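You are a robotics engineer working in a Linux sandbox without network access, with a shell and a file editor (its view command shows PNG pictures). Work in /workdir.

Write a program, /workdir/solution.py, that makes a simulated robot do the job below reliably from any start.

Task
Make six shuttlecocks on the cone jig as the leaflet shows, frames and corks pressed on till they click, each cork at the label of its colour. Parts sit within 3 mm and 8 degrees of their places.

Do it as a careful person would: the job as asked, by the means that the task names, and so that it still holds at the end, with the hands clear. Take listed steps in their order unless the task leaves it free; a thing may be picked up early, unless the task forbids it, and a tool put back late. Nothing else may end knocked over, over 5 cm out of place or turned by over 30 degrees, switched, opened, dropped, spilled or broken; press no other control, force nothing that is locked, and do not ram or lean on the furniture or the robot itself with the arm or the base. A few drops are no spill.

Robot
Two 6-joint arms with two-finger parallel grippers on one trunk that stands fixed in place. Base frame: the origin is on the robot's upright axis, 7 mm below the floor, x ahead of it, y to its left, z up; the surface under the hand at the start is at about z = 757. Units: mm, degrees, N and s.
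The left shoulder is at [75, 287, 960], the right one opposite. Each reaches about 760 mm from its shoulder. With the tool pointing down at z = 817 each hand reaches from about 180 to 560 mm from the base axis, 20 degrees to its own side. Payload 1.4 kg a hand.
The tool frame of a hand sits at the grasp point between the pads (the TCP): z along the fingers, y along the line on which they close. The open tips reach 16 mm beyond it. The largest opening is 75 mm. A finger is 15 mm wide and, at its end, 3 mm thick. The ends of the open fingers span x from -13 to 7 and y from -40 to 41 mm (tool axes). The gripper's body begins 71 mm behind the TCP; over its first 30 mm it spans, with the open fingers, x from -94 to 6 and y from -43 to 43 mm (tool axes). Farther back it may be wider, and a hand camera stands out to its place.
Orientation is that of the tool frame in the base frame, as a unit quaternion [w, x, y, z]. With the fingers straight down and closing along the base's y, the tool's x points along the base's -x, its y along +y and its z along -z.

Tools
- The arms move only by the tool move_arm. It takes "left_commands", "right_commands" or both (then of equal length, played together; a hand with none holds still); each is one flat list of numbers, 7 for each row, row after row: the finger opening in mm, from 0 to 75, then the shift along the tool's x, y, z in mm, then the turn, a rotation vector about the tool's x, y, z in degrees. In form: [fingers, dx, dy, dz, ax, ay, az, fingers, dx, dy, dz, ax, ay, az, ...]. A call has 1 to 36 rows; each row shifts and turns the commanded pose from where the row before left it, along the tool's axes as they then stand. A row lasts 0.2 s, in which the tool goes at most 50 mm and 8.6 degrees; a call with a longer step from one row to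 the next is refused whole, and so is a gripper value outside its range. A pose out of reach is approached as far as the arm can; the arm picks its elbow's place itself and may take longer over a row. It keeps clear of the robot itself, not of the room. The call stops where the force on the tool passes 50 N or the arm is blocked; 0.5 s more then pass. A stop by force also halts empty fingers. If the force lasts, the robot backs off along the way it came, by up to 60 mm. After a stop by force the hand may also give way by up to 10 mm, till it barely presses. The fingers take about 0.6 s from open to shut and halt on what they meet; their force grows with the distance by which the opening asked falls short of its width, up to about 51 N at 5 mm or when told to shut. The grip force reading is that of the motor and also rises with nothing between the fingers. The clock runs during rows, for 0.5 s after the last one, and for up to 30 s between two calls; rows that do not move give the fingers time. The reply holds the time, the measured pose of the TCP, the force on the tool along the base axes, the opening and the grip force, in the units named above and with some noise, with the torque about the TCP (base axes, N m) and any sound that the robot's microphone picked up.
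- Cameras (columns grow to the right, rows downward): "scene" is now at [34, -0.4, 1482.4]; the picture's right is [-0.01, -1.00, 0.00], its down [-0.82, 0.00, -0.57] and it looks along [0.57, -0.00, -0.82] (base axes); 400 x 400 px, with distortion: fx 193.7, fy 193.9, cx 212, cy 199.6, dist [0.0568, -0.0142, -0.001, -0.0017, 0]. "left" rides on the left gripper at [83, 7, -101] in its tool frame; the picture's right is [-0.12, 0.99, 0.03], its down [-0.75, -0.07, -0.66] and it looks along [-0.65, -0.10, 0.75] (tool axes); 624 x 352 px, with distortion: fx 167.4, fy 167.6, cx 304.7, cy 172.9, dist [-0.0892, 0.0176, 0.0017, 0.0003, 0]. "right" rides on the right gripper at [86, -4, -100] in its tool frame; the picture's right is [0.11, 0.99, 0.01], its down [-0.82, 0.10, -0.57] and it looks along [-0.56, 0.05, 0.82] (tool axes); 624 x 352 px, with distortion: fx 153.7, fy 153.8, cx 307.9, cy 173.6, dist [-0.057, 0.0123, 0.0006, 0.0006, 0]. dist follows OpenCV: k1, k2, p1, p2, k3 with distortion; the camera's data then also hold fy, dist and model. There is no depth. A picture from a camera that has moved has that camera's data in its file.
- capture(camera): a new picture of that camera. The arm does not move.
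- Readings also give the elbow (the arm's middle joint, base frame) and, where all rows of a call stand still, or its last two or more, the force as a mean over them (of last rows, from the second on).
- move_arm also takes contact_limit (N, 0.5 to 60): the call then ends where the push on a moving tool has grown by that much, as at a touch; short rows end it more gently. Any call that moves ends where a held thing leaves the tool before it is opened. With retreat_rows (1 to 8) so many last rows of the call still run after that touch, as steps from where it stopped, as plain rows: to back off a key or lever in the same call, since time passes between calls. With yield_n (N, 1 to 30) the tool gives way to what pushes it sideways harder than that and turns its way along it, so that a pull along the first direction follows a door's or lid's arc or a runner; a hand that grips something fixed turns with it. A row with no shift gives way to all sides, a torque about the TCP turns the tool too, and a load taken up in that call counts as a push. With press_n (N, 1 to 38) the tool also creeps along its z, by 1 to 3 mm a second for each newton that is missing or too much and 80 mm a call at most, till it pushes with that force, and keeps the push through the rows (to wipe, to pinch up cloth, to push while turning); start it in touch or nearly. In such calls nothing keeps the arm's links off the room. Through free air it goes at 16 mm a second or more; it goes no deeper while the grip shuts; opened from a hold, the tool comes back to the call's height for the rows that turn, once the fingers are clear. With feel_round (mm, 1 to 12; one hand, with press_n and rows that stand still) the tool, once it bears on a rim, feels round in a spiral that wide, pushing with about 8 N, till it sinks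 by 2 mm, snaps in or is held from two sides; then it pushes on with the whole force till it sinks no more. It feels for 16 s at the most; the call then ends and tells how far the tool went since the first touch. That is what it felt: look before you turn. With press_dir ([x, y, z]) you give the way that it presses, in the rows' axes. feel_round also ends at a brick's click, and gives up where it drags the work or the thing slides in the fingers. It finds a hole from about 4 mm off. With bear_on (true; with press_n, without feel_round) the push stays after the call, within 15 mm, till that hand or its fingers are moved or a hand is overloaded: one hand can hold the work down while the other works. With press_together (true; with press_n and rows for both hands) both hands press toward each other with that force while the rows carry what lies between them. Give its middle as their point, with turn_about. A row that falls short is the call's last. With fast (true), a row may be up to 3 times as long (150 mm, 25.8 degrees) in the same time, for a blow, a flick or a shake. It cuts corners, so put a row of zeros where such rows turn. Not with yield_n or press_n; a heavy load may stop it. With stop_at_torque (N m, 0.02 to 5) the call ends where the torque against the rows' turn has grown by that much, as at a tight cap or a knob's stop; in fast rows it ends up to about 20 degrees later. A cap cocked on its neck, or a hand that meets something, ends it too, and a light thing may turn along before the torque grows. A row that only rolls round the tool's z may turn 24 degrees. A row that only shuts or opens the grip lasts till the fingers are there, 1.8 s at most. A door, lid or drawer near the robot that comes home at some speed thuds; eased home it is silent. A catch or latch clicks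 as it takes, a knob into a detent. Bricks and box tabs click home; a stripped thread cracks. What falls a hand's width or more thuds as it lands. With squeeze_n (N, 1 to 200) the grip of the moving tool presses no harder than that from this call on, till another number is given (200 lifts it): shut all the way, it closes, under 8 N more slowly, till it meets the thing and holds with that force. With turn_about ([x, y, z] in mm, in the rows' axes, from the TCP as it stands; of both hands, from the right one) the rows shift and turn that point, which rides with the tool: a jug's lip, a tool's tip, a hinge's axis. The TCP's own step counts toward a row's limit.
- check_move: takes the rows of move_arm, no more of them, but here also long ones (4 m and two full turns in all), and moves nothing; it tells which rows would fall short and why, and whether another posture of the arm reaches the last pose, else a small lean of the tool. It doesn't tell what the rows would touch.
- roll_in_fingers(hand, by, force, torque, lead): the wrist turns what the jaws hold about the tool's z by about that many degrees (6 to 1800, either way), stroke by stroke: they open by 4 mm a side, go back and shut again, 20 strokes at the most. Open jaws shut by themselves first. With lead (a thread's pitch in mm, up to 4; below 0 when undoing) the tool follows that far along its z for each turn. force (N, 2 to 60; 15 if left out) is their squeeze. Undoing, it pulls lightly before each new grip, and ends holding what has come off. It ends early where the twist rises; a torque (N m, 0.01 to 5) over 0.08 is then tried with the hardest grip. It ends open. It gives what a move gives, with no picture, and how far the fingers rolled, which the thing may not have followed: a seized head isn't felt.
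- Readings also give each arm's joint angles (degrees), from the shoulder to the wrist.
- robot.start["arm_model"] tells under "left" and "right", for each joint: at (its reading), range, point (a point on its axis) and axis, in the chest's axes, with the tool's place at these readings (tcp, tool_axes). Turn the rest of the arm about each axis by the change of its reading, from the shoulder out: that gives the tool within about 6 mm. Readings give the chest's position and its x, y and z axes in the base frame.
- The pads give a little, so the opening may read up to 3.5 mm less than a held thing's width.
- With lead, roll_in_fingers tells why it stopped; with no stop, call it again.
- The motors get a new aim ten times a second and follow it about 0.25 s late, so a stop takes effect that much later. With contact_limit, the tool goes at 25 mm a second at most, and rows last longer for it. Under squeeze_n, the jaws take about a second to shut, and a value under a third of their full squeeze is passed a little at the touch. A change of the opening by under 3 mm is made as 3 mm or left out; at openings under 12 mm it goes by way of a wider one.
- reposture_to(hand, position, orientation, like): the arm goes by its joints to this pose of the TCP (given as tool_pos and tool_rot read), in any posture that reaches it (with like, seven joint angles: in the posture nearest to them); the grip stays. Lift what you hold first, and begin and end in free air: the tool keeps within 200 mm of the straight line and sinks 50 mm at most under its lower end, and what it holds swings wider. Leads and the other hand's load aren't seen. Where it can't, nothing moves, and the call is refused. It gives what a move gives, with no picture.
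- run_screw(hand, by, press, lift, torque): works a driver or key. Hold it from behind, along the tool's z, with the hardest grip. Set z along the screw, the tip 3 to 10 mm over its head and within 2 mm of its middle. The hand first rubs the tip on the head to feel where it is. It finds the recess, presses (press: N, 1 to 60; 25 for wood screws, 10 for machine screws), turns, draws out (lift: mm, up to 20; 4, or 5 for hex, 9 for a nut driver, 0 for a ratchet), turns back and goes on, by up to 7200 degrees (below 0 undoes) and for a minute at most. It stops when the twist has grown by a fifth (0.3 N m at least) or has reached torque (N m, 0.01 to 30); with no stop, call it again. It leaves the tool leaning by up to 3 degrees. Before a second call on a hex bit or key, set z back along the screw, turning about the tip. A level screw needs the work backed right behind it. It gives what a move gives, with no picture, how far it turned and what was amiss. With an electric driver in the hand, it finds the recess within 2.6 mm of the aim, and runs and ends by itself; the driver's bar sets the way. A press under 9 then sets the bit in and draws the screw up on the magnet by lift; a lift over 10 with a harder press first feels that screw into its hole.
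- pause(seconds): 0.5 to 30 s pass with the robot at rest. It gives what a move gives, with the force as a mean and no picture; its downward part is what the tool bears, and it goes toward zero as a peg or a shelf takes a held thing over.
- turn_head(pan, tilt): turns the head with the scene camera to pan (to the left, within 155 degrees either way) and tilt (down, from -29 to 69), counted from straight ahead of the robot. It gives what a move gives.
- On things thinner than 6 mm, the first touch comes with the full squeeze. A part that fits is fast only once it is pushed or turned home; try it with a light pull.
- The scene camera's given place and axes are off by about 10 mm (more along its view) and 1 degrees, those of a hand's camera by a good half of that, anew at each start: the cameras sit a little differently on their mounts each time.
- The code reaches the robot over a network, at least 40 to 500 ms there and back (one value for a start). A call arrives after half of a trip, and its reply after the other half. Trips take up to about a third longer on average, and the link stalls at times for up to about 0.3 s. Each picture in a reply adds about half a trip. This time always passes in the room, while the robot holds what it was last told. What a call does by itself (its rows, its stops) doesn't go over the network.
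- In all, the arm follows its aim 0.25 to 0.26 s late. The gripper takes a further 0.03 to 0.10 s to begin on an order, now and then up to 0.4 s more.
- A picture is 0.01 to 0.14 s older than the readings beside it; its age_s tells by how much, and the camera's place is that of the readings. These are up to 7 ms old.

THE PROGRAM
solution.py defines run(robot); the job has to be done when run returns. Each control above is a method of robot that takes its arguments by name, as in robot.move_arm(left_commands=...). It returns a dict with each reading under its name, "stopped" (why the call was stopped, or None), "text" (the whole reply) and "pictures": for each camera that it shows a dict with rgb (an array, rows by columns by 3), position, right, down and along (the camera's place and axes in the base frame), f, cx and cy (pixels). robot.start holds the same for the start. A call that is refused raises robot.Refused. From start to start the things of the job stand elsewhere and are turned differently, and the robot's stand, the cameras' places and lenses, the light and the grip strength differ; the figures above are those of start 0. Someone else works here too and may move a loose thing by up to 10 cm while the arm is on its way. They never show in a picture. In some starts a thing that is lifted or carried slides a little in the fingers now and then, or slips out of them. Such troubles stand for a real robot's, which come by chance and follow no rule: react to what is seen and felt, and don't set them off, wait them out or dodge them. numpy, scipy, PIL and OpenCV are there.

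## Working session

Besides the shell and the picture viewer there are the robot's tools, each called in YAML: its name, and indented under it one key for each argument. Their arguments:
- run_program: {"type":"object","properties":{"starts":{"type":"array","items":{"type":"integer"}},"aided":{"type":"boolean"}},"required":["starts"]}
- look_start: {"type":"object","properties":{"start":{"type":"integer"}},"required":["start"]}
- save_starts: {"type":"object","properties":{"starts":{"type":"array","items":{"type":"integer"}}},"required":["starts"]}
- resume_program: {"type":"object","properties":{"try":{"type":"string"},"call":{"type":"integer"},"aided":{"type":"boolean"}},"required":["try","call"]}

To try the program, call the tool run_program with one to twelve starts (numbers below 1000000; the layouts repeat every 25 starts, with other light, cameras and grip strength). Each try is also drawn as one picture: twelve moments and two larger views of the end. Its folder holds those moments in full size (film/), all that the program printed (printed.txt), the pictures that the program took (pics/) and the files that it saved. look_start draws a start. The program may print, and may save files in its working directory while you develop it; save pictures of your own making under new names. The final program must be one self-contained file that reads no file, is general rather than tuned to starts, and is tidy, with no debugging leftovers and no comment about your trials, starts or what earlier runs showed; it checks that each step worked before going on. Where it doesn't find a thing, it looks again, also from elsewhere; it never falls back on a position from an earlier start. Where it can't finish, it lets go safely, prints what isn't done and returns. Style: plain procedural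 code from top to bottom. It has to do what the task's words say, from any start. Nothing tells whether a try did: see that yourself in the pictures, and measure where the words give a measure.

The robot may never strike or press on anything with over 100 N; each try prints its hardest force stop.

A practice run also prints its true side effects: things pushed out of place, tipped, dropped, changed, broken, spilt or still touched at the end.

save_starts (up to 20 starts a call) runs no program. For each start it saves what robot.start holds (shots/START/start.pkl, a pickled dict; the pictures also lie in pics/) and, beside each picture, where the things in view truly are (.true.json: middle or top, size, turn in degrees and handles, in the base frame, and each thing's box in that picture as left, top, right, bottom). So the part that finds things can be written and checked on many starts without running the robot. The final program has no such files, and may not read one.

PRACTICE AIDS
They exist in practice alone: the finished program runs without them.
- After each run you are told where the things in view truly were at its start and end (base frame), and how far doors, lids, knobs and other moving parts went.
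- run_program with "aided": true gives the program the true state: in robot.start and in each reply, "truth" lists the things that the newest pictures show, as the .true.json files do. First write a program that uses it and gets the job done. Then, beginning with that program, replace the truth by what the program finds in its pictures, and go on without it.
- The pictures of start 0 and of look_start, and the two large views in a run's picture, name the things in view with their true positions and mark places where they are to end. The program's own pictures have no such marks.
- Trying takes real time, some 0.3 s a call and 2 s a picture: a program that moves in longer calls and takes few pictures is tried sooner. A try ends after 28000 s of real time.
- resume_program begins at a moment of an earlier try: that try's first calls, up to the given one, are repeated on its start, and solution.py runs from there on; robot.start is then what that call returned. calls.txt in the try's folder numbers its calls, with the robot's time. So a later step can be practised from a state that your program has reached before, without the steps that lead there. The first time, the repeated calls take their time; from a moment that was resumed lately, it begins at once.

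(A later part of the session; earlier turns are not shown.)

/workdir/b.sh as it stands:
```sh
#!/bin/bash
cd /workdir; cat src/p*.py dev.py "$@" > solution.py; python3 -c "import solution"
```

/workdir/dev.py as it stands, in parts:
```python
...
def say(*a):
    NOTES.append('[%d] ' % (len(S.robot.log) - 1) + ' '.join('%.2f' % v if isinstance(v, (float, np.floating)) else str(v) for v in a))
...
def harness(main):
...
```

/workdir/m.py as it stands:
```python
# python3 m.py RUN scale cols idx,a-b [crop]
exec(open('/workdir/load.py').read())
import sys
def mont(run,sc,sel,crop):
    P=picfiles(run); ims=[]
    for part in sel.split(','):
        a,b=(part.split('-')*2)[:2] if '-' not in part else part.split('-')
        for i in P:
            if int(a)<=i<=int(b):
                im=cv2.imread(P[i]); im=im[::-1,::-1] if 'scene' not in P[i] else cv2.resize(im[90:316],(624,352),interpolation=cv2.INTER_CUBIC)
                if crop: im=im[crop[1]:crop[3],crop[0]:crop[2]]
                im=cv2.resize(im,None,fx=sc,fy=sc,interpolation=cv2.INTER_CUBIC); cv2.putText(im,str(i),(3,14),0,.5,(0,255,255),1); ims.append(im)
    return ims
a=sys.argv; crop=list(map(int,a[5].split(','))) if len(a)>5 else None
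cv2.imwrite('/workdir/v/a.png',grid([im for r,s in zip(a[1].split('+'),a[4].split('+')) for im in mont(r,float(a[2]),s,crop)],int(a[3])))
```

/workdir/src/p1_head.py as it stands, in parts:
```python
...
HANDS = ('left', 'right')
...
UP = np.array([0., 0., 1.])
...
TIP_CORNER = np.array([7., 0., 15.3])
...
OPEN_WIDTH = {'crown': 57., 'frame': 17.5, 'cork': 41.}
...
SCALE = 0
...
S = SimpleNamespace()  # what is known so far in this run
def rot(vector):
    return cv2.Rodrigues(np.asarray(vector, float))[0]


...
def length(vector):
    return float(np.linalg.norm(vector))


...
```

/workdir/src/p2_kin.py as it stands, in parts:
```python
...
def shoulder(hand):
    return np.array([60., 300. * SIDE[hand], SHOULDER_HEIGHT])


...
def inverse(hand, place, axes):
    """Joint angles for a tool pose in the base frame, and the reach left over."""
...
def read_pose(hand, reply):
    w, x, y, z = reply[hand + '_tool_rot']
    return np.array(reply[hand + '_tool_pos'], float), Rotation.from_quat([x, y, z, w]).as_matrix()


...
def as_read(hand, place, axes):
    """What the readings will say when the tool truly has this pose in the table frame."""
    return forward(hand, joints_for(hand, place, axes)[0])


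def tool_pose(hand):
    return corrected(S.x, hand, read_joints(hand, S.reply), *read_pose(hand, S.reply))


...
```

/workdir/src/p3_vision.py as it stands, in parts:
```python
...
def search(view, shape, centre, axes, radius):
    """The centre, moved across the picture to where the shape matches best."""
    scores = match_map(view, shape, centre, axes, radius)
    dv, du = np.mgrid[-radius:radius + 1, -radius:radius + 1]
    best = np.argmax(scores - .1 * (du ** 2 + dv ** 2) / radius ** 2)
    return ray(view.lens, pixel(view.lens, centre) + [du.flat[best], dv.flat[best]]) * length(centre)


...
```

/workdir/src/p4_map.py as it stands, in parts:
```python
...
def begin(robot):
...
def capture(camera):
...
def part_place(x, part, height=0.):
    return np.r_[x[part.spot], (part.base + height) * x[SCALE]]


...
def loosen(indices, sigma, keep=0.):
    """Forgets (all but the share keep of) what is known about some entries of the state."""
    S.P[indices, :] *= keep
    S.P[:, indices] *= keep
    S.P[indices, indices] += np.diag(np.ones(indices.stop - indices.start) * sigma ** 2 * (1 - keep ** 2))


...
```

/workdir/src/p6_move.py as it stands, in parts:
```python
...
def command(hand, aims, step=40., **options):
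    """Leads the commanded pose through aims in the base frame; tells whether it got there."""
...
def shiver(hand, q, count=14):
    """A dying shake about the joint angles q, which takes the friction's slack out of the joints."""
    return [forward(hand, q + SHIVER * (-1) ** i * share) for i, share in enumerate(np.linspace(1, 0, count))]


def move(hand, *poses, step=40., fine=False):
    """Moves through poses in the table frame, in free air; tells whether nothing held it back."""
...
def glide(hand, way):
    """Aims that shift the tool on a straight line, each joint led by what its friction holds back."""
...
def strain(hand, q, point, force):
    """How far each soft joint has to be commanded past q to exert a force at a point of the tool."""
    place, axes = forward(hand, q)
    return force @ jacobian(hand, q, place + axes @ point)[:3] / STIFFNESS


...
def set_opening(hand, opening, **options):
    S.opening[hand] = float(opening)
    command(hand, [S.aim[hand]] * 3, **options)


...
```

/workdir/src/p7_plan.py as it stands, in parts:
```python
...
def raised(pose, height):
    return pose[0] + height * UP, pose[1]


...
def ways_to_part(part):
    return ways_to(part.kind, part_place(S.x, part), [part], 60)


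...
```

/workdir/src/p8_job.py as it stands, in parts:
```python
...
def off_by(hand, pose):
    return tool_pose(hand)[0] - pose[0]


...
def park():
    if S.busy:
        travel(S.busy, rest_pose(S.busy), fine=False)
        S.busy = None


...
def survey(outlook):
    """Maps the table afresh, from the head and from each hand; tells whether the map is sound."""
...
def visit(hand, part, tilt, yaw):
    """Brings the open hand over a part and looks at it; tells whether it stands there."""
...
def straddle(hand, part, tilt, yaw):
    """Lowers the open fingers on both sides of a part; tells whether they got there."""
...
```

run_program:
  starts: [323,218,224,206]
  aided: true

```text
start 323: the program ran to its end; ended at 735 s after 364 calls; force stops 0; side effects: none; picture: runs/031_start323/film.png
truly, at the start (base frame, mm): feather crown middle [724.0, -52.0, 764.0], turned -44.0 degrees; feather crown middle [287.0, 431.0, 764.0], turned 154.0 degrees; feather crown middle [560.0, -196.0, 764.0], turned 118.0 degrees; feather crown middle [510.0, -82.0, 764.0], turned -80.0 degrees; feather crown middle [496.0, 318.0, 764.0], turned -39.0 degrees; feather crown middle [500.0, 424.0, 764.0], turned 55.0 degrees; nylon frame middle [435.0, -97.0, 764.0], turned -29.0 degrees; green-striped cork middle [693.0, -326.0, 756.0], turned 50.0 degrees; nylon frame middle [348.0, -124.0, 764.0], turned -21.0 degrees; green-striped cork middle [476.0, -206.0, 756.0], turned 11.0 degrees; nylon frame middle [289.0, 314.0, 764.0], turned -73.0 degrees; blue-striped cork middle [656.0, -266.0, 756.0], turned -76.0 degrees; nylon frame middle [357.0, 140.0, 764.0], turned -176.0 degrees; blue-striped cork middle [541.0, -287.0, 756.0], turned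 -73.0 degrees; nylon frame middle [573.0, -123.0, 764.0], turned -159.0 degrees; red-striped cork middle [720.0, -196.0, 756.0], turned -152.0 degrees
truly, at the end (base frame, mm): feather crown middle [724.0, -52.0, 764.0], turned -44.0 degrees; feather crown middle [287.0, 431.0, 764.0], turned 154.0 degrees; feather crown middle [560.0, -196.0, 764.0], turned 118.0 degrees; feather crown middle [510.0, -82.0, 764.0], turned -80.0 degrees; feather crown middle [496.0, 318.0, 764.0], turned -39.0 degrees; feather crown middle [500.0, 424.0, 764.0], turned 55.0 degrees; nylon frame middle [447.0, -101.0, 764.0], turned -15.0 degrees; green-striped cork middle [693.0, -326.0, 756.0], turned 50.0 degrees; nylon frame middle [381.0, -179.0, 764.0], turned -11.0 degrees; green-striped cork middle [476.0, -206.0, 756.0], turned 11.0 degrees; nylon frame middle [289.0, 314.0, 764.0], turned -73.0 degrees; blue-striped cork middle [656.0, -266.0, 756.0], turned -76.0 degrees; nylon frame middle [357.0, 140.0, 764.0], turned -176.0 degrees; blue-striped cork middle [541.0, -287.0, 756.0], turned -73.0 degrees; nylon frame middle [587.0, -118.0, 764.0], turned -161.0 degrees; red-striped cork middle [720.0, -196.0, 756.0], turned -152.0 degrees

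start 218: the program ran to its end; ended at 802 s after 368 calls; force stops 0; side effects: none; picture: runs/031_start218/film.png
truly, at the start (base frame, mm): feather crown middle [592.0, -169.0, 777.0], turned -169.0 degrees; feather crown middle [495.0, 383.0, 777.0], turned -54.0 degrees; feather crown middle [367.0, -147.0, 777.0], turned -129.0 degrees; feather crown middle [563.0, 267.0, 777.0], turned 132.0 degrees; feather crown middle [687.0, 84.0, 777.0], turned 169.0 degrees; feather crown middle [697.0, 333.0, 777.0], turned -10.0 degrees; nylon frame middle [363.0, 229.0, 778.0], turned 165.0 degrees; green-striped cork middle [663.0, -190.0, 768.0], turned -20.0 degrees; nylon frame middle [380.0, -239.0, 778.0], turned -108.0 degrees; green-striped cork middle [424.0, -410.0, 768.0], turned 40.0 degrees; nylon frame middle [334.0, -10.0, 778.0], turned -106.0 degrees; blue-striped cork middle [475.0, -323.0, 768.0], turned -3.0 degrees; nylon frame middle [459.0, -120.0, 778.0], turned -34.0 degrees; blue-striped cork middle [332.0, -282.0, 768.0], turned -38.0 degrees; nylon frame middle [360.0, 76.0, 778.0], turned -19.0 degrees; red-striped cork middle [391.0, -311.0, 768.0], turned 119.0 degrees
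truly, at the end (base frame, mm): feather crown middle [592.0, -169.0, 777.0], turned -169.0 degrees; feather crown middle [495.0, 383.0, 777.0], turned -54.0 degrees; feather crown middle [367.0, -147.0, 777.0], turned -129.0 degrees; feather crown middle [563.0, 267.0, 777.0], turned 132.0 degrees; feather crown middle [687.0, 84.0, 777.0], turned 169.0 degrees; feather crown middle [697.0, 333.0, 777.0], turned -10.0 degrees; nylon frame middle [363.0, 229.0, 778.0], turned 165.0 degrees; green-striped cork middle [663.0, -190.0, 768.0], turned -20.0 degrees; nylon frame middle [380.0, -239.0, 778.0], turned -108.0 degrees; green-striped cork middle [424.0, -410.0, 768.0], turned 40.0 degrees; nylon frame middle [333.0, -4.0, 778.0], turned -88.0 degrees; blue-striped cork middle [475.0, -323.0, 768.0], turned -3.0 degrees; nylon frame middle [459.0, -120.0, 778.0], turned -34.0 degrees; blue-striped cork middle [332.0, -282.0, 768.0], turned -38.0 degrees; nylon frame middle [360.0, 76.0, 778.0], turned -19.0 degrees; red-striped cork middle [391.0, -311.0, 768.0], turned 119.0 degrees

start 224: the program ran to its end; ended at 741 s after 371 calls; force stops 2, the hardest at 50 N; side effects: none; picture: runs/031_start224/film.png
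truly, at the start (base frame, mm): feather crown middle [359.0, -142.0, 773.0], turned 139.0 degrees; feather crown middle [468.0, 278.0, 773.0], turned -25.0 degrees; feather crown middle [259.0, 128.0, 773.0], turned 86.0 degrees; feather crown middle [355.0, 321.0, 773.0], turned -89.0 degrees; feather crown middle [252.0, 360.0, 773.0], turned 161.0 degrees; feather crown middle [672.0, 328.0, 773.0], turned 46.0 degrees; nylon frame middle [282.0, -80.0, 773.0], turned -91.0 degrees; green-striped cork middle [254.0, -236.0, 765.0], turned -144.0 degrees; nylon frame middle [329.0, -263.0, 773.0], turned 122.0 degrees; green-striped cork middle [380.0, -401.0, 765.0], turned -131.0 degrees; nylon frame middle [274.0, 246.0, 773.0], turned -76.0 degrees; blue-striped cork middle [450.0, -269.0, 765.0], turned -63.0 degrees; nylon frame middle [427.0, -144.0, 773.0], turned 106.0 degrees; blue-striped cork middle [383.0, -259.0, 765.0], turned 7.0 degrees; nylon frame middle [560.0, -104.0, 773.0], turned 113.0 degrees; red-striped cork middle [281.0, -426.0, 765.0], turned 179.0 degrees
truly, at the end (base frame, mm): feather crown middle [359.0, -142.0, 773.0], turned 139.0 degrees; feather crown middle [468.0, 278.0, 773.0], turned -25.0 degrees; feather crown middle [259.0, 128.0, 773.0], turned 86.0 degrees; feather crown middle [355.0, 321.0, 773.0], turned -89.0 degrees; feather crown middle [252.0, 360.0, 773.0], turned 161.0 degrees; feather crown middle [672.0, 328.0, 773.0], turned 46.0 degrees; nylon frame middle [279.0, -58.0, 773.0], turned -91.0 degrees; green-striped cork middle [254.0, -236.0, 765.0], turned -144.0 degrees; nylon frame middle [328.0, -262.0, 773.0], turned 118.0 degrees; green-striped cork middle [380.0, -401.0, 765.0], turned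 -131.0 degrees; nylon frame middle [274.0, 246.0, 773.0], turned -76.0 degrees; blue-striped cork middle [450.0, -269.0, 765.0], turned -63.0 degrees; nylon frame middle [427.0, -144.0, 773.0], turned 106.0 degrees; blue-striped cork middle [383.0, -259.0, 765.0], turned 7.0 degrees; nylon frame middle [560.0, -104.0, 773.0], turned 113.0 degrees; red-striped cork middle [281.0, -426.0, 765.0], turned 179.0 degrees

start 206: the program ran to its end; ended at 639 s after 366 calls; force stops 0; side effects: none; picture: runs/031_start206/film.png
truly, at the start (base frame, mm): feather crown middle [344.0, -230.0, 764.0], turned -80.0 degrees; feather crown middle [331.0, 277.0, 764.0], turned -169.0 degrees; feather crown middle [408.0, 245.0, 764.0], turned -140.0 degrees; feather crown middle [442.0, 347.0, 764.0], turned 11.0 degrees; feather crown middle [516.0, 305.0, 764.0], turned -144.0 degrees; feather crown middle [471.0, -198.0, 764.0], turned -158.0 degrees; nylon frame middle [275.0, -27.0, 765.0], turned 143.0 degrees; green-striped cork middle [498.0, -313.0, 756.0], turned -125.0 degrees; nylon frame middle [303.0, -133.0, 765.0], turned -94.0 degrees; green-striped cork middle [335.0, -368.0, 756.0], turned 103.0 degrees; nylon frame middle [403.0, -144.0, 765.0], turned -67.0 degrees; blue-striped cork middle [422.0, -317.0, 756.0], turned 162.0 degrees; nylon frame middle [326.0, 103.0, 765.0], turned 160.0 degrees; blue-striped cork middle [634.0, -322.0, 756.0], turned 151.0 degrees; nylon frame middle [553.0, -151.0, 765.0], turned -148.0 degrees; red-striped cork middle [499.0, -491.0, 756.0], turned 43.0 degrees
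truly, at the end (base frame, mm): feather crown middle [257.0, -216.0, 764.0], turned -73.0 degrees; feather crown middle [331.0, 277.0, 764.0], turned -169.0 degrees; feather crown middle [408.0, 245.0, 764.0], turned -140.0 degrees; feather crown middle [442.0, 347.0, 764.0], turned 11.0 degrees; feather crown middle [516.0, 305.0, 764.0], turned -144.0 degrees; feather crown middle [471.0, -198.0, 764.0], turned -158.0 degrees; nylon frame middle [275.0, -27.0, 765.0], turned 143.0 degrees; green-striped cork middle [498.0, -313.0, 756.0], turned -125.0 degrees; nylon frame middle [291.0, -74.0, 765.0], turned -48.0 degrees; green-striped cork middle [335.0, -368.0, 756.0], turned 103.0 degrees; nylon frame middle [403.0, -144.0, 765.0], turned -67.0 degrees; blue-striped cork middle [422.0, -317.0, 756.0], turned 162.0 degrees; nylon frame middle [326.0, 103.0, 765.0], turned 160.0 degrees; blue-striped cork middle [634.0, -322.0, 756.0], turned 151.0 degrees; nylon frame middle [535.0, -162.0, 765.0], turned 179.0 degrees; red-striped cork middle [499.0, -491.0, 756.0], turned 43.0 degrees
```

```bash
cd /workdir && cat > t75.py <<'E'
import glob,re,sys,collections
for f in sorted(glob.glob('runs/%s*/notes.txt'%sys.argv[1])):
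    G=collections.defaultdict(list)
    for l in open(f):
        m=re.search(r'EXP (\w) (\d+) (\S+) (\d) \[([^\]]*)\] w(\S+) a(\S+) d(\S+),(\S+) t(\S+)( STOP)? w(\S+) a(\S+) d(\S+),(\S+) t(\S+)( STOP)?',l)
        if m:
            r=list(map(float,m[5].split()))
            G[m[1]+m[2]].append((r[0],'%.1f:%s d%s t%s%s%s'%(r[0],'OUT1' if float(m[6])<-4 else 'OUT2' if float(m[12])<-4 else 'w'+m[12],m[14],m[16],'!'*bool(m[11] or m[17]),' z%.1f'%-r[2] if abs(r[2])>1.2 else '')))
    for k,v in G.items(): print(f[14:17],k,' | '.join(s for _,s in sorted(v)))
E
python3 t75.py 031
```

```text
206 r16 -2.2:OUT1 d-8 t0 | -1.6:w-0.7 d-0 t0 | 0.7:w-0.7 d0 t0 | 3.9:w-0.7 d1 t0 | 6.0:w-0.7 d0 t0 | 7.9:w-0.7 d0 t0 | 10.3:w-0.7 d1 t0
206 r32 -5.8:OUT1 d-2 t0 | -3.6:OUT1 d-10 t0 | -2.0:w-0.7 d0 t0 | 1.5:w-0.4 d0 t0 | 3.6:w-0.4 d-1 t0 | 4.9:w-0.7 d1 t0 | 7.3:w-0.7 d0 t0
206 l16 -2.7:OUT1 d-45 t0 | -0.5:w-0.7 d-1 t0 | 1.8:w-0.7 d1 t0 | 4.8:w-0.7 d-0 t0 | 5.6:w-0.7 d0 t0 | 7.9:w-0.7 d0 t0 | 10.9:w-0.4 d0 t0 z-1.8
206 l32 -5.7:OUT1 d-11 t0 | -3.5:w-0.7 d0 t0 | -1.4:w-0.7 d-1 t0 | 1.8:w-0.7 d1 t0 | 3.3:w-0.7 d1 t0 | 5.4:w-0.7 d-1 t0 | 6.8:w-0.7 d-1 t0
218 r16 -3.0:OUT1 d0 t0 | -1.5:w-0.7 d0 t0 | 0.1:w-0.1 d0 t0 | 3.4:w-0.1 d0 t0 | 5.9:w-0.1 d0 t0 | 7.8:w-0.1 d0 t0 | 9.7:w-0.1 d0 t0
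218 r32 -5.7:OUT1 d0 t0 | -3.9:OUT1 d0 t0 | -1.5:w-0.1 d0 t0 | 1.1:w-0.1 d0 t0 | 3.9:w-0.1 d0 t0 | 5.2:w-0.1 d0 t0 | 6.6:w-0.1 d0 t0
218 l16 -3.8:w-1.0 d1 t0 | -1.0:w-0.1 d-1 t0 | 0.6:w-0.1 d1 t0 | 4.7:w-0.1 d-1 t0 | 5.3:w-0.1 d0 t0 | 7.3:w-0.1 d1 t0 | 9.4:w-0.1 d-0 t0
218 l32 -5.1:OUT1 d-6 t0 | -3.5:w-0.4 d-1 t0 | -1.6:w-0.1 d-0 t0 | 1.3:w-0.1 d1 t0 | 3.9:w-0.1 d1 t0 | 5.5:w-0.1 d0 t0 | 7.4:w-0.1 d1 t0
224 r16 -3.2:OUT1 d-7 t0 | -1.1:w-0.0 d1 t0 | 0.7:w-0.0 d0 t0 | 3.3:w0.2 d4 t2! | 5.4:w-0.0 d0 t0 | 6.7:w-0.0 d1 t1 | 10.1:w-0.0 d0 t0
224 r32 -6.0:OUT1 d0 t0 | -3.5:w-0.6 d0 t0 | -1.6:w-0.0 d0 t0 | 0.6:w-0.0 d0 t0 | 3.2:w-0.0 d0 t0 | 5.4:w-0.2 d0 t0 | 6.9:w-0.7 d0 t0
224 l16 -3.6:w-1.3 d1 t0 | -1.2:w-0.4 d-1 t0 | 0.4:w0.2 d0 t0 | 3.0:w0.2 d-1 t0 | 5.4:w0.2 d0 t0 | 7.9:w0.2 d-1 t0 | 8.7:w0.2 d-0 t0
224 l32 -5.1:OUT2 d-2 t0! | -3.5:OUT1 d-24 t0 | -1.1:w0.2 d2 t0 | 0.7:w0.2 d-1 t0 | 4.1:w-0.0 d1 t1 | 4.8:w-0.0 d0 t0 | 7.2:OUT1 d5 t0
323 r16 -3.2:w-1.3 d0 t0 | -1.3:w0.0 d0 t0 | 1.1:w0.0 d0 t0 | 4.2:w0.0 d-1 t0 | 6.7:w0.0 d1 t0 | 8.1:w0.0 d0 t0 | 10.2:w0.0 d0 t0
323 r32 -5.1:w-0.9 d0 t0 | -4.2:w-0.2 d0 t0 | 1.1:OUT1 d0 t0 | 3.5:w0.1 d1 t0 | 5.5:w-0.2 d0 t0 | 7.7:w-3.2 d3 t0
323 l16 -2.9:w-0.5 d-1 t0 | -1.6:w0.1 d0 t0 | 0.8:w0.1 d0 t0 | 3.8:w0.1 d-1 t0 z-1.3 | 5.6:w0.1 d0 t0 | 8.4:w0.1 d0 t0 z-1.6 | 10.3:w-0.2 d1 t0 z-1.9
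323 l32 -6.5:w-2.2 d0 t0 | -3.5:w0.1 d1 t0 | -1.9:w0.1 d0 t0 | 2.5:w0.1 d1 t0 | 3.3:w0.1 d0 t0 z-1.3 | 5.9:OUT1 d7 t0 | 9.9:w-3.2 d3 t1 z-2.9
```

```bash
cd /workdir && cat > solution.py <<'E'
def run(robot):
    def show(tag, r):
        c = robot.capture(camera='right')
        T = [(t['centre'], t.get('tilt')) for t in c.get('truth', []) if 'frame' in t['name'] and t['centre'][1] < -60]
        print(tag, r['right_tool_pos'], r['right_joint angles'], r['right_opening'], r.get('right_mean force'), r['right_contact_force'], T)
    show('start', robot.start)
    for sq in (10., 200.):
        show(sq, robot.move_arm(right_commands=[0.] * 21, squeeze_n=sq))
E
```

```text
(no output)
```

resume_program:
  try: "029_start323"
  call: 310
  aided: true

```text
start 323: the program ran to its end; ended at 742 s after 5 calls; force stops 0; side effects: the hand isn't clear of batch frame; picture: runs/032_start323/film.png
truly, at the start (base frame, mm): feather crown middle [724.0, -52.0, 764.0], turned -44.0 degrees; feather crown middle [287.0, 431.0, 764.0], turned 154.0 degrees; feather crown middle [560.0, -196.0, 764.0], turned 118.0 degrees; feather crown middle [510.0, -82.0, 764.0], turned -80.0 degrees; feather crown middle [496.0, 318.0, 764.0], turned -39.0 degrees; feather crown middle [500.0, 424.0, 764.0], turned 55.0 degrees; nylon frame middle [435.0, -97.0, 764.0], turned -29.0 degrees; green-striped cork middle [693.0, -326.0, 756.0], turned 50.0 degrees; nylon frame middle [348.0, -124.0, 764.0], turned -21.0 degrees; green-striped cork middle [476.0, -206.0, 756.0], turned 11.0 degrees; nylon frame middle [289.0, 314.0, 764.0], turned -73.0 degrees; blue-striped cork middle [656.0, -266.0, 756.0], turned -76.0 degrees; nylon frame middle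 [357.0, 140.0, 764.0], turned -176.0 degrees; blue-striped cork middle [541.0, -287.0, 756.0], turned -73.0 degrees; nylon frame middle [573.0, -123.0, 764.0], turned -159.0 degrees; red-striped cork middle [720.0, -196.0, 756.0], turned -152.0 degrees
truly, at the end (base frame, mm): feather crown middle [576.0, 15.0, 779.0], turned -15.0 degrees; feather crown middle [477.0, 104.0, 779.0], turned 114.0 degrees; feather crown middle [485.0, 8.0, 779.0], turned 142.0 degrees; feather crown middle [567.0, 111.0, 779.0], turned -60.0 degrees; feather crown middle [559.0, 206.0, 779.0], turned -50.0 degrees; feather crown middle [469.0, 199.0, 779.0], turned 42.0 degrees; nylon frame middle [567.0, 111.0, 815.0], turned -4.0 degrees; green-striped cork middle [693.0, -326.0, 756.0], turned 50.0 degrees; nylon frame middle [576.0, 15.0, 815.0], turned 7.0 degrees; green-striped cork middle [476.0, -206.0, 756.0], turned 11.0 degrees; nylon frame middle [477.0, 104.0, 815.0], turned -102.0 degrees; blue-striped cork middle [656.0, -266.0, 756.0], turned -76.0 degrees; nylon frame middle [559.0, 206.0, 815.0], turned -158.0 degrees; blue-striped cork middle [541.0, -287.0, 756.0], turned -73.0 degrees; nylon frame middle [593.0, -114.0, 764.0], turned -155.0 degrees; red-striped cork middle [720.0, -196.0, 756.0], turned -152.0 degrees
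start [570.4, -116.2, 798.3] [20.4, 59.6, 0.0, 56.9, 41.7, 91.7, -0.2] 17.2 None [-1.2, -1.4, 0.6] [([593.0, -114.0, 764.0], 0)]
10.0 [569.9, -116.7, 796.6] [20.3, 59.7, 0.0, 57.1, 41.4, 91.7, -0.3] 0.0 [1.29, 0.53, 0.16] [0.5, -0.8, -0.5] [([593.0, -114.0, 764.0], 0)]
200.0 [569.9, -116.7, 796.6] [20.3, 59.7, 0.0, 57.1, 41.4, 91.7, -0.3] 0.0 [0.49, 0.3, 0.2] [0.1, 1.1, -0.8] [([593.0, -114.0, 764.0], 0)]
```

```bash
cd /workdir && cat > x31.py <<'E'
def run(robot):
    hand = 'right'; S.robot, S.reply, S.clicks = robot, robot.start, 0
    S.opening, S.astray, S.aim = {hand: 17.6}, {}, {hand: read_pose(hand, robot.start)}
    def show(tag):
        c = robot.capture(camera='right'); r = S.reply
        T = [(t['centre'], t.get('tilt')) for t in c.get('truth', []) if 'frame' in t['name'] and t['centre'][1] < -60]
        print(tag, S.aim[hand][0], r['right_tool_pos'], r['right_contact_force'], T)
    show('start')
    q = inverse(hand, S.aim[hand][0] - 11.7 * UP, S.aim[hand][1])[0]
    command(hand, glide(hand, -11.7 * UP)); show('glide')
    aims = shiver(hand, q + strain(hand, q, TIP_CORNER, -1.1 * UP), 10)
    for a, b in ((0, 1), (1, 2), (2, 3), (3, 10)):
        command(hand, aims[a:b]); show(b)
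E
./b.sh x31.py; python3 tr.py 030_start323 323 327 1 | cut -c1-100; grep -B3 'EXP r 32 0' runs/031_start323/notes.txt | cut -c1-150
```

```text
    323 [ 573.  -115.6  814.5] [-0.3  0.9  0.6] 18.2  
324 r tcp [ 572.  -120.3   64.2] tilt 20 op 18.2 foot - | frame[ 573 -123  764] t0 frame[575  16 815
    325 [ 571.5 -116.7  801.2] [3.1 1.2 0.8] 18.2  
    326 [ 571.3 -116.1  801.2] [1.4 0.4 0.8] 10.2  
    327 [ 571.2 -116.3  801.1] [-2.1 -0.8  1. ] 10.2  
[104] pick frame right 16 [441.7 -98.3] off [-1.2 -0.6 -0.9]
[108] EXP r 16 6 1 [10.2 -0.   0.9] w0.0 a9.9 d0,0 t0 w0.0 a9.7 d0,0 t0
[116] pick frame right 32 [ 573.8 -115.5] off [-0.1 -1.4  0.1]
[120] EXP r 32 0 1 [ 1.1  1.2 -0.1] w-10.1 a5.7 d0,0 t0 w-10.1 a5.7 d0,0 t0
```

resume_program:
  try: "029_start323"
  call: 309
  aided: true

```text
start 323: the program ran to its end; ended at 742 s after 11 calls; force stops 0; side effects: batch frame is still touched; picture: runs/033_start323/film.png
truly, at the start (base frame, mm): feather crown middle [724.0, -52.0, 764.0], turned -44.0 degrees; feather crown middle [287.0, 431.0, 764.0], turned 154.0 degrees; feather crown middle [560.0, -196.0, 764.0], turned 118.0 degrees; feather crown middle [510.0, -82.0, 764.0], turned -80.0 degrees; feather crown middle [496.0, 318.0, 764.0], turned -39.0 degrees; feather crown middle [500.0, 424.0, 764.0], turned 55.0 degrees; nylon frame middle [435.0, -97.0, 764.0], turned -29.0 degrees; green-striped cork middle [693.0, -326.0, 756.0], turned 50.0 degrees; nylon frame middle [348.0, -124.0, 764.0], turned -21.0 degrees; green-striped cork middle [476.0, -206.0, 756.0], turned 11.0 degrees; nylon frame middle [289.0, 314.0, 764.0], turned -73.0 degrees; blue-striped cork middle [656.0, -266.0, 756.0], turned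 -76.0 degrees; nylon frame middle [357.0, 140.0, 764.0], turned -176.0 degrees; blue-striped cork middle [541.0, -287.0, 756.0], turned -73.0 degrees; nylon frame middle [573.0, -123.0, 764.0], turned -159.0 degrees; red-striped cork middle [720.0, -196.0, 756.0], turned -152.0 degrees
truly, at the end (base frame, mm): feather crown middle [576.0, 15.0, 779.0], turned -15.0 degrees; feather crown middle [477.0, 104.0, 779.0], turned 114.0 degrees; feather crown middle [485.0, 8.0, 779.0], turned 142.0 degrees; feather crown middle [567.0, 111.0, 779.0], turned -60.0 degrees; feather crown middle [559.0, 206.0, 779.0], turned -50.0 degrees; feather crown middle [469.0, 199.0, 779.0], turned 42.0 degrees; nylon frame middle [567.0, 111.0, 815.0], turned -4.0 degrees; green-striped cork middle [693.0, -326.0, 756.0], turned 50.0 degrees; nylon frame middle [576.0, 15.0, 815.0], turned 7.0 degrees; green-striped cork middle [476.0, -206.0, 756.0], turned 11.0 degrees; nylon frame middle [477.0, 104.0, 815.0], turned -102.0 degrees; blue-striped cork middle [656.0, -266.0, 756.0], turned -76.0 degrees; nylon frame middle [559.0, 206.0, 815.0], turned -158.0 degrees; blue-striped cork middle [541.0, -287.0, 756.0], turned -73.0 degrees; nylon frame middle [572.0, -121.0, 764.0], turned -158.0 degrees; red-striped cork middle [720.0, -196.0, 756.0], turned -152.0 degrees
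start [ 573.2 -116.5  813.1] [573.2, -116.5, 813.1] [-1.7, 0.5, -0.7] [([573.0, -123.0, 764.0], 0)]
glide [ 571.3 -117.2  795.7] [572.5, -116.8, 802.1] [0.9, -0.2, 1.5] [([573.0, -123.0, 764.0], 0)]
1 [ 567.5 -113.9  791.9] [572.0, -114.0, 800.4] [-5.8, -2.7, 1.5] [([573.0, -123.0, 764.0], 0)]
2 [ 570.9 -121.3  798.8] [573.6, -118.2, 801.2] [-1.7, -0.8, 0.7] [([573.0, -123.0, 764.0], 0)]
3 [ 567.9 -114.7  792.8] [572.5, -114.6, 801.4] [7.7, 3.2, 0.3] [([573.0, -123.0, 764.0], 0)]
10 [ 569.3 -117.8  795.6] [572.6, -116.5, 801.0] [-1.2, 0.0, 1.3] [([572.0, -121.0, 764.0], 0)]
```

```bash
cd /workdir && python3 tr.py 031_start323 112 131 1 | cut -c1-95; python3 m.py 031_start323 3 4 115,118,125,130 250,170,380,290
```

```text
    112 [ 572.3 -117.2  837.5] [-0.3  0.2 -0.1] 57.1  
113 r tcp [ 572.8 -116.9   86.9] tilt 32 op 57.1 foot - | frame[ 573 -123  764] t0 crown[510 -8
    114 [ 570.1 -116.3  816.5] [ 1.9  0.  -0.5] 17.2  
115 r tcp [ 571.1 -116.4   64.3] tilt 32 op 17.2 foot - | frame[ 573 -123  764] t0 crown[510 -8
    116 [ 569.9 -117.1  803.4] [1.4 0.2 0.6] 17.2  
    117 [ 565.5 -117.7  800.1] [1.1 0.4 0.5] 0.0  
118 r tcp [ 566.8 -118.4   48.3] tilt 31 op 0.0 foot - | frame[ 587 -118  764] t0 crown[510 -82
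    119 [ 565.5 -117.7  800.1] [-0.9 -0.2  0.3] 0.0  
120 r tcp [ 566.8 -118.4   48.3] tilt 31 op 0.0 foot - | frame[ 587 -118  764] t0 crown[510 -82
    121 [ 565.1 -117.5  798.9] [1.5 0.4 0.3] 30.0  
    122 [ 572.1 -116.7  833.7] [ 8.7  2.9 -1.7] 30.0  
    123 [ 572.4 -116.3  844.9] [-1.1  0.4  0.4] 57.1  
    124 [ 572.5 -115.2  837.3] [ 0.3 -0.6  0. ] 57.1  
125 r tcp [ 573.4 -115.8   85.2] tilt 32 op 57.1 foot - | frame[ 587 -118  764] t0 crown[510 -8
    126 [ 571.3 -116.2  854.5] [-0.2 -0.3  0.6] 57.1  
    127 [ 260.  -412.8 1062.9] [-0.3  0.9 -1.7] 57.1  
    129 [ 260.4 -412.4 1063.1] [-0.4  0.6 -0.7] 57.1  
    130 [445.3 -95.2 840.5] [-3.7 -1.9  0.7] 57.1  
131 r tcp [445.9 -96.7  87.2] tilt 32 op 57.1 foot - | frame[ 441 -106  764] t0 crown[510 -82 7
```

View /workdir/v/a.png

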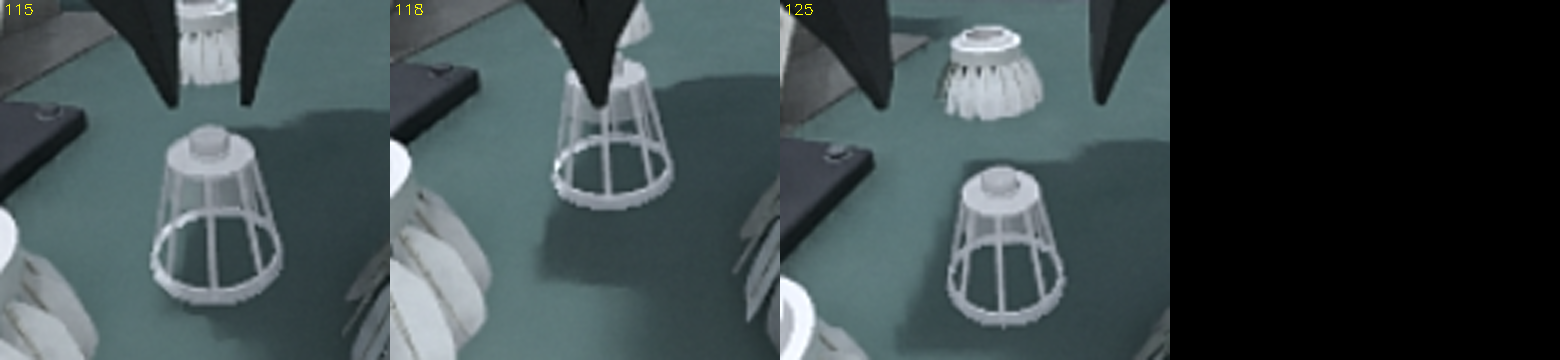

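```bash
cd /workdir && grep -c 'BAD WIDTH' runs/02[1-7]_*/notes.txt | grep -v ':0' | tr '\n' ' '; cat > x32.py <<'E'
VAR = [0]
_touch = touch_down
def touch_down(hand, pose, point):
    if VAR[0] == 0: return _touch(hand, pose, point)
    command(hand, glide(hand, as_read(hand, *pose)[0] - S.aim[hand][0]))
    VAR[1:] = [off_by(hand, pose)[2]]
    for _ in range(3):
        if off_by(hand, pose)[2] > .4:
            command(hand, [raised(S.aim[hand], -off_by(hand, pose)[2] - .5)] * 2)
def true_frame(place):
    T = [t for t in S.robot.truth if 'frame' in t['name']]
    return np.array(min(T, key=lambda t: length(np.array(t['centre'][:2]) - place[:2]))['centre'], float)
def main(robot):
    begin(robot); survey(0)
    for part in [p for p in S.parts if p.kind == 'frame']:
        ways = ways_to_part(part)
        keys = [min([k for k in ways if k[0] == h], key=ways.get, default=None) for h in HANDS]
        keys += [min([k for k in ways if k[1] >= 28 and k not in keys], key=ways.get, default=None)]
        for hand, tilt in [k for k in keys if k]:
            for var in (1, 0):
                if not any(part is p for p in S.parts): break
                yaw = ways[hand, tilt][1]; VAR[:] = [var]; Z = rot([0, 0, np.radians(yaw)])
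                if not visit(hand, part, tilt, yaw) or part.kind != 'frame': break
                S.opening[hand], above = OPEN_WIDTH['frame'] * S.x[SCALE], tool_pose(hand)
                t0 = true_frame(part_place(S.x, part))
                ok = straddle(hand, part, tilt, yaw); foot = part_place(S.x, part)
                def rel():
                    p, R = tool_pose(hand); return (foot + [0, 0, 34.5 * S.x[SCALE]] - p - R @ TIP_CORNER) @ Z
                r0 = rel(); t1 = true_frame(foot)
                set_opening(hand, 0., squeeze_n=10.); t = true_frame(foot)
                say('EXP', var, hand[0], tilt, int(ok), length((foot - shoulder(hand))[:2]), *r0, *rel(), *((t1 - t0) @ Z)[:2], *((t - t1) @ Z)[:2], S.reply[hand + '_opening'] - 10.1 * S.x[SCALE], int(bool(S.reply['stopped'])), VAR[-1])
                set_opening(hand, 30.); move(hand, above, step=10.)
                S.x[part.spot] += (t - t0)[:2]; loosen(part.spot, 3.)
    park()
run = harness(main)
E
./b.sh x32.py
```

```text
runs/021_start111/notes.txt:2 runs/023_start133/notes.txt:2 runs/023_start146/notes.txt:7 runs/024_start127/notes.txt:1 runs/026_start215/notes.txt:1 
```

run_program:
  starts: [323,218,224,166,305]
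  aided: true

```text
start 323: the program ran to its end; ended at 696 s after 289 calls; force stops 0; side effects: none; picture: runs/034_start323/film.png
truly, at the start (base frame, mm): feather crown middle [724.0, -52.0, 764.0], turned -44.0 degrees; feather crown middle [287.0, 431.0, 764.0], turned 154.0 degrees; feather crown middle [560.0, -196.0, 764.0], turned 118.0 degrees; feather crown middle [510.0, -82.0, 764.0], turned -80.0 degrees; feather crown middle [496.0, 318.0, 764.0], turned -39.0 degrees; feather crown middle [500.0, 424.0, 764.0], turned 55.0 degrees; nylon frame middle [435.0, -97.0, 764.0], turned -29.0 degrees; green-striped cork middle [693.0, -326.0, 756.0], turned 50.0 degrees; nylon frame middle [348.0, -124.0, 764.0], turned -21.0 degrees; green-striped cork middle [476.0, -206.0, 756.0], turned 11.0 degrees; nylon frame middle [289.0, 314.0, 764.0], turned -73.0 degrees; blue-striped cork middle [656.0, -266.0, 756.0], turned -76.0 degrees; nylon frame middle [357.0, 140.0, 764.0], turned -176.0 degrees; blue-striped cork middle [541.0, -287.0, 756.0], turned -73.0 degrees; nylon frame middle [573.0, -123.0, 764.0], turned -159.0 degrees; red-striped cork middle [720.0, -196.0, 756.0], turned -152.0 degrees
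truly, at the end (base frame, mm): feather crown middle [724.0, -52.0, 764.0], turned -44.0 degrees; feather crown middle [287.0, 431.0, 764.0], turned 154.0 degrees; feather crown middle [560.0, -196.0, 764.0], turned 118.0 degrees; feather crown middle [510.0, -82.0, 764.0], turned -80.0 degrees; feather crown middle [496.0, 318.0, 764.0], turned -39.0 degrees; feather crown middle [500.0, 424.0, 764.0], turned 55.0 degrees; nylon frame middle [442.0, -107.0, 764.0], turned -29.0 degrees; green-striped cork middle [693.0, -326.0, 756.0], turned 50.0 degrees; nylon frame middle [345.0, -130.0, 764.0], turned -18.0 degrees; green-striped cork middle [476.0, -206.0, 756.0], turned 11.0 degrees; nylon frame middle [289.0, 314.0, 764.0], turned -73.0 degrees; blue-striped cork middle [656.0, -266.0, 756.0], turned -76.0 degrees; nylon frame middle [377.0, 128.0, 764.0], turned -174.0 degrees; blue-striped cork middle [541.0, -287.0, 756.0], turned -73.0 degrees; nylon frame middle [576.0, -110.0, 764.0], turned -150.0 degrees; red-striped cork middle [720.0, -196.0, 756.0], turned -152.0 degrees

start 218: the program ran to its end; ended at 850 s after 342 calls; force stops 0; side effects: none; picture: runs/034_start218/film.png
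truly, at the start (base frame, mm): feather crown middle [592.0, -169.0, 777.0], turned -169.0 degrees; feather crown middle [495.0, 383.0, 777.0], turned -54.0 degrees; feather crown middle [367.0, -147.0, 777.0], turned -129.0 degrees; feather crown middle [563.0, 267.0, 777.0], turned 132.0 degrees; feather crown middle [687.0, 84.0, 777.0], turned 169.0 degrees; feather crown middle [697.0, 333.0, 777.0], turned -10.0 degrees; nylon frame middle [363.0, 229.0, 778.0], turned 165.0 degrees; green-striped cork middle [663.0, -190.0, 768.0], turned -20.0 degrees; nylon frame middle [380.0, -239.0, 778.0], turned -108.0 degrees; green-striped cork middle [424.0, -410.0, 768.0], turned 40.0 degrees; nylon frame middle [334.0, -10.0, 778.0], turned -106.0 degrees; blue-striped cork middle [475.0, -323.0, 768.0], turned -3.0 degrees; nylon frame middle [459.0, -120.0, 778.0], turned -34.0 degrees; blue-striped cork middle [332.0, -282.0, 768.0], turned -38.0 degrees; nylon frame middle [360.0, 76.0, 778.0], turned -19.0 degrees; red-striped cork middle [391.0, -311.0, 768.0], turned 119.0 degrees
truly, at the end (base frame, mm): feather crown middle [592.0, -169.0, 777.0], turned -169.0 degrees; feather crown middle [495.0, 383.0, 777.0], turned -54.0 degrees; feather crown middle [367.0, -147.0, 777.0], turned -129.0 degrees; feather crown middle [563.0, 267.0, 777.0], turned 132.0 degrees; feather crown middle [687.0, 84.0, 777.0], turned 169.0 degrees; feather crown middle [697.0, 333.0, 777.0], turned -10.0 degrees; nylon frame middle [366.0, 229.0, 778.0], turned 165.0 degrees; green-striped cork middle [663.0, -190.0, 768.0], turned -20.0 degrees; nylon frame middle [387.0, -245.0, 778.0], turned -83.0 degrees; green-striped cork middle [424.0, -410.0, 768.0], turned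 40.0 degrees; nylon frame middle [337.0, -9.0, 778.0], turned -102.0 degrees; blue-striped cork middle [475.0, -323.0, 768.0], turned -3.0 degrees; nylon frame middle [456.0, -178.0, 778.0], turned -30.0 degrees; blue-striped cork middle [332.0, -282.0, 768.0], turned -38.0 degrees; nylon frame middle [366.0, 77.0, 778.0], turned -22.0 degrees; red-striped cork middle [391.0, -311.0, 768.0], turned 119.0 degrees

start 224: the program ran to its end; ended at 678 s after 294 calls; force stops 0; side effects: none; picture: runs/034_start224/film.png
truly, at the start (base frame, mm): feather crown middle [359.0, -142.0, 773.0], turned 139.0 degrees; feather crown middle [468.0, 278.0, 773.0], turned -25.0 degrees; feather crown middle [259.0, 128.0, 773.0], turned 86.0 degrees; feather crown middle [355.0, 321.0, 773.0], turned -89.0 degrees; feather crown middle [252.0, 360.0, 773.0], turned 161.0 degrees; feather crown middle [672.0, 328.0, 773.0], turned 46.0 degrees; nylon frame middle [282.0, -80.0, 773.0], turned -91.0 degrees; green-striped cork middle [254.0, -236.0, 765.0], turned -144.0 degrees; nylon frame middle [329.0, -263.0, 773.0], turned 122.0 degrees; green-striped cork middle [380.0, -401.0, 765.0], turned -131.0 degrees; nylon frame middle [274.0, 246.0, 773.0], turned -76.0 degrees; blue-striped cork middle [450.0, -269.0, 765.0], turned -63.0 degrees; nylon frame middle [427.0, -144.0, 773.0], turned 106.0 degrees; blue-striped cork middle [383.0, -259.0, 765.0], turned 7.0 degrees; nylon frame middle [560.0, -104.0, 773.0], turned 113.0 degrees; red-striped cork middle [281.0, -426.0, 765.0], turned 179.0 degrees
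truly, at the end (base frame, mm): feather crown middle [359.0, -142.0, 773.0], turned 139.0 degrees; feather crown middle [468.0, 278.0, 773.0], turned -25.0 degrees; feather crown middle [259.0, 128.0, 773.0], turned 86.0 degrees; feather crown middle [355.0, 321.0, 773.0], turned -89.0 degrees; feather crown middle [252.0, 360.0, 773.0], turned 161.0 degrees; feather crown middle [672.0, 328.0, 773.0], turned 46.0 degrees; nylon frame middle [285.0, -82.0, 773.0], turned -100.0 degrees; green-striped cork middle [254.0, -236.0, 765.0], turned -144.0 degrees; nylon frame middle [329.0, -262.0, 773.0], turned 124.0 degrees; green-striped cork middle [380.0, -401.0, 765.0], turned -131.0 degrees; nylon frame middle [273.0, 252.0, 773.0], turned -75.0 degrees; blue-striped cork middle [450.0, -269.0, 765.0], turned -63.0 degrees; nylon frame middle [432.0, -148.0, 773.0], turned 114.0 degrees; blue-striped cork middle [383.0, -259.0, 765.0], turned 7.0 degrees; nylon frame middle [560.0, -104.0, 773.0], turned 113.0 degrees; red-striped cork middle [281.0, -426.0, 765.0], turned 179.0 degrees

start 166: the program ran to its end; ended at 573 s after 275 calls; force stops 0; side effects: none; picture: runs/034_start166/film.png
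truly, at the start (base frame, mm): feather crown middle [596.0, 364.0, 765.0], turned -52.0 degrees; feather crown middle [373.0, 318.0, 765.0], turned -57.0 degrees; feather crown middle [380.0, 12.0, 765.0], turned 149.0 degrees; feather crown middle [396.0, -279.0, 765.0], turned 107.0 degrees; feather crown middle [615.0, 262.0, 765.0], turned 79.0 degrees; feather crown middle [760.0, 268.0, 765.0], turned 128.0 degrees; nylon frame middle [369.0, -117.0, 765.0], turned -78.0 degrees; green-striped cork middle [439.0, -376.0, 756.0], turned -108.0 degrees; nylon frame middle [498.0, 226.0, 765.0], turned 24.0 degrees; green-striped cork middle [326.0, -451.0, 756.0], turned 6.0 degrees; nylon frame middle [565.0, -170.0, 765.0], turned -86.0 degrees; blue-striped cork middle [671.0, -347.0, 756.0], turned 4.0 degrees; nylon frame middle [509.0, -181.0, 765.0], turned -27.0 degrees; blue-striped cork middle [554.0, -466.0, 756.0], turned 159.0 degrees; nylon frame middle [479.0, -264.0, 765.0], turned -73.0 degrees; red-striped cork middle [326.0, -277.0, 756.0], turned -173.0 degrees
truly, at the end (base frame, mm): feather crown middle [596.0, 364.0, 765.0], turned -52.0 degrees; feather crown middle [373.0, 318.0, 765.0], turned -57.0 degrees; feather crown middle [380.0, 12.0, 765.0], turned 149.0 degrees; feather crown middle [396.0, -279.0, 765.0], turned 107.0 degrees; feather crown middle [615.0, 262.0, 765.0], turned 79.0 degrees; feather crown middle [760.0, 268.0, 765.0], turned 128.0 degrees; nylon frame middle [371.0, -118.0, 765.0], turned -77.0 degrees; green-striped cork middle [439.0, -376.0, 756.0], turned -108.0 degrees; nylon frame middle [499.0, 227.0, 765.0], turned 36.0 degrees; green-striped cork middle [326.0, -451.0, 756.0], turned 6.0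 degrees; nylon frame middle [565.0, -170.0, 765.0], turned -86.0 degrees; blue-striped cork middle [671.0, -347.0, 756.0], turned 4.0 degrees; nylon frame middle [513.0, -181.0, 765.0], turned -29.0 degrees; blue-striped cork middle [554.0, -466.0, 756.0], turned 159.0 degrees; nylon frame middle [479.0, -264.0, 765.0], turned -73.0 degrees; red-striped cork middle [326.0, -277.0, 756.0], turned -173.0 degrees

start 305: the program ran to its end; ended at 731 s after 332 calls; force stops 1, the hardest at 50 N; side effects: none; picture: runs/034_start305/film.png
truly, at the start (base frame, mm): feather crown middle [367.0, -40.0, 760.0], turned 16.0 degrees; feather crown middle [417.0, 110.0, 760.0], turned -27.0 degrees; feather crown middle [592.0, 178.0, 760.0], turned -2.0 degrees; feather crown middle [508.0, -177.0, 760.0], turned 94.0 degrees; feather crown middle [550.0, 278.0, 760.0], turned 84.0 degrees; feather crown middle [760.0, 312.0, 760.0], turned 137.0 degrees; nylon frame middle [497.0, 337.0, 760.0], turned 165.0 degrees; green-striped cork middle [478.0, -323.0, 752.0], turned -140.0 degrees; nylon frame middle [397.0, -342.0, 760.0], turned 10.0 degrees; green-striped cork middle [360.0, -280.0, 752.0], turned 12.0 degrees; nylon frame middle [433.0, -141.0, 760.0], turned -20.0 degrees; blue-striped cork middle [426.0, -420.0, 752.0], turned -13.0 degrees; nylon frame middle [407.0, -268.0, 760.0], turned -102.0 degrees; blue-striped cork middle [672.0, -420.0, 752.0], turned 64.0 degrees; nylon frame middle [593.0, -227.0, 760.0], turned -34.0 degrees; red-striped cork middle [480.0, -474.0, 752.0], turned -112.0 degrees
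truly, at the end (base frame, mm): feather crown middle [367.0, -40.0, 760.0], turned 16.0 degrees; feather crown middle [417.0, 110.0, 760.0], turned -27.0 degrees; feather crown middle [592.0, 178.0, 760.0], turned -2.0 degrees; feather crown middle [508.0, -177.0, 760.0], turned 94.0 degrees; feather crown middle [550.0, 278.0, 760.0], turned 84.0 degrees; feather crown middle [760.0, 312.0, 760.0], turned 137.0 degrees; nylon frame middle [498.0, 335.0, 760.0], turned 166.0 degrees; green-striped cork middle [478.0, -323.0, 752.0], turned -140.0 degrees; nylon frame middle [401.0, -339.0, 760.0], turned 14.0 degrees; green-striped cork middle [360.0, -280.0, 752.0], turned 12.0 degrees; nylon frame middle [432.0, -141.0, 760.0], turned -20.0 degrees; blue-striped cork middle [426.0, -420.0, 752.0], turned -13.0 degrees; nylon frame middle [413.0, -265.0, 760.0], turned -97.0 degrees; blue-striped cork middle [672.0, -420.0, 752.0], turned 64.0 degrees; nylon frame middle [594.0, -224.0, 760.0], turned -36.0 degrees; red-striped cork middle [480.0, -474.0, 752.0], turned -112.0 degrees
```

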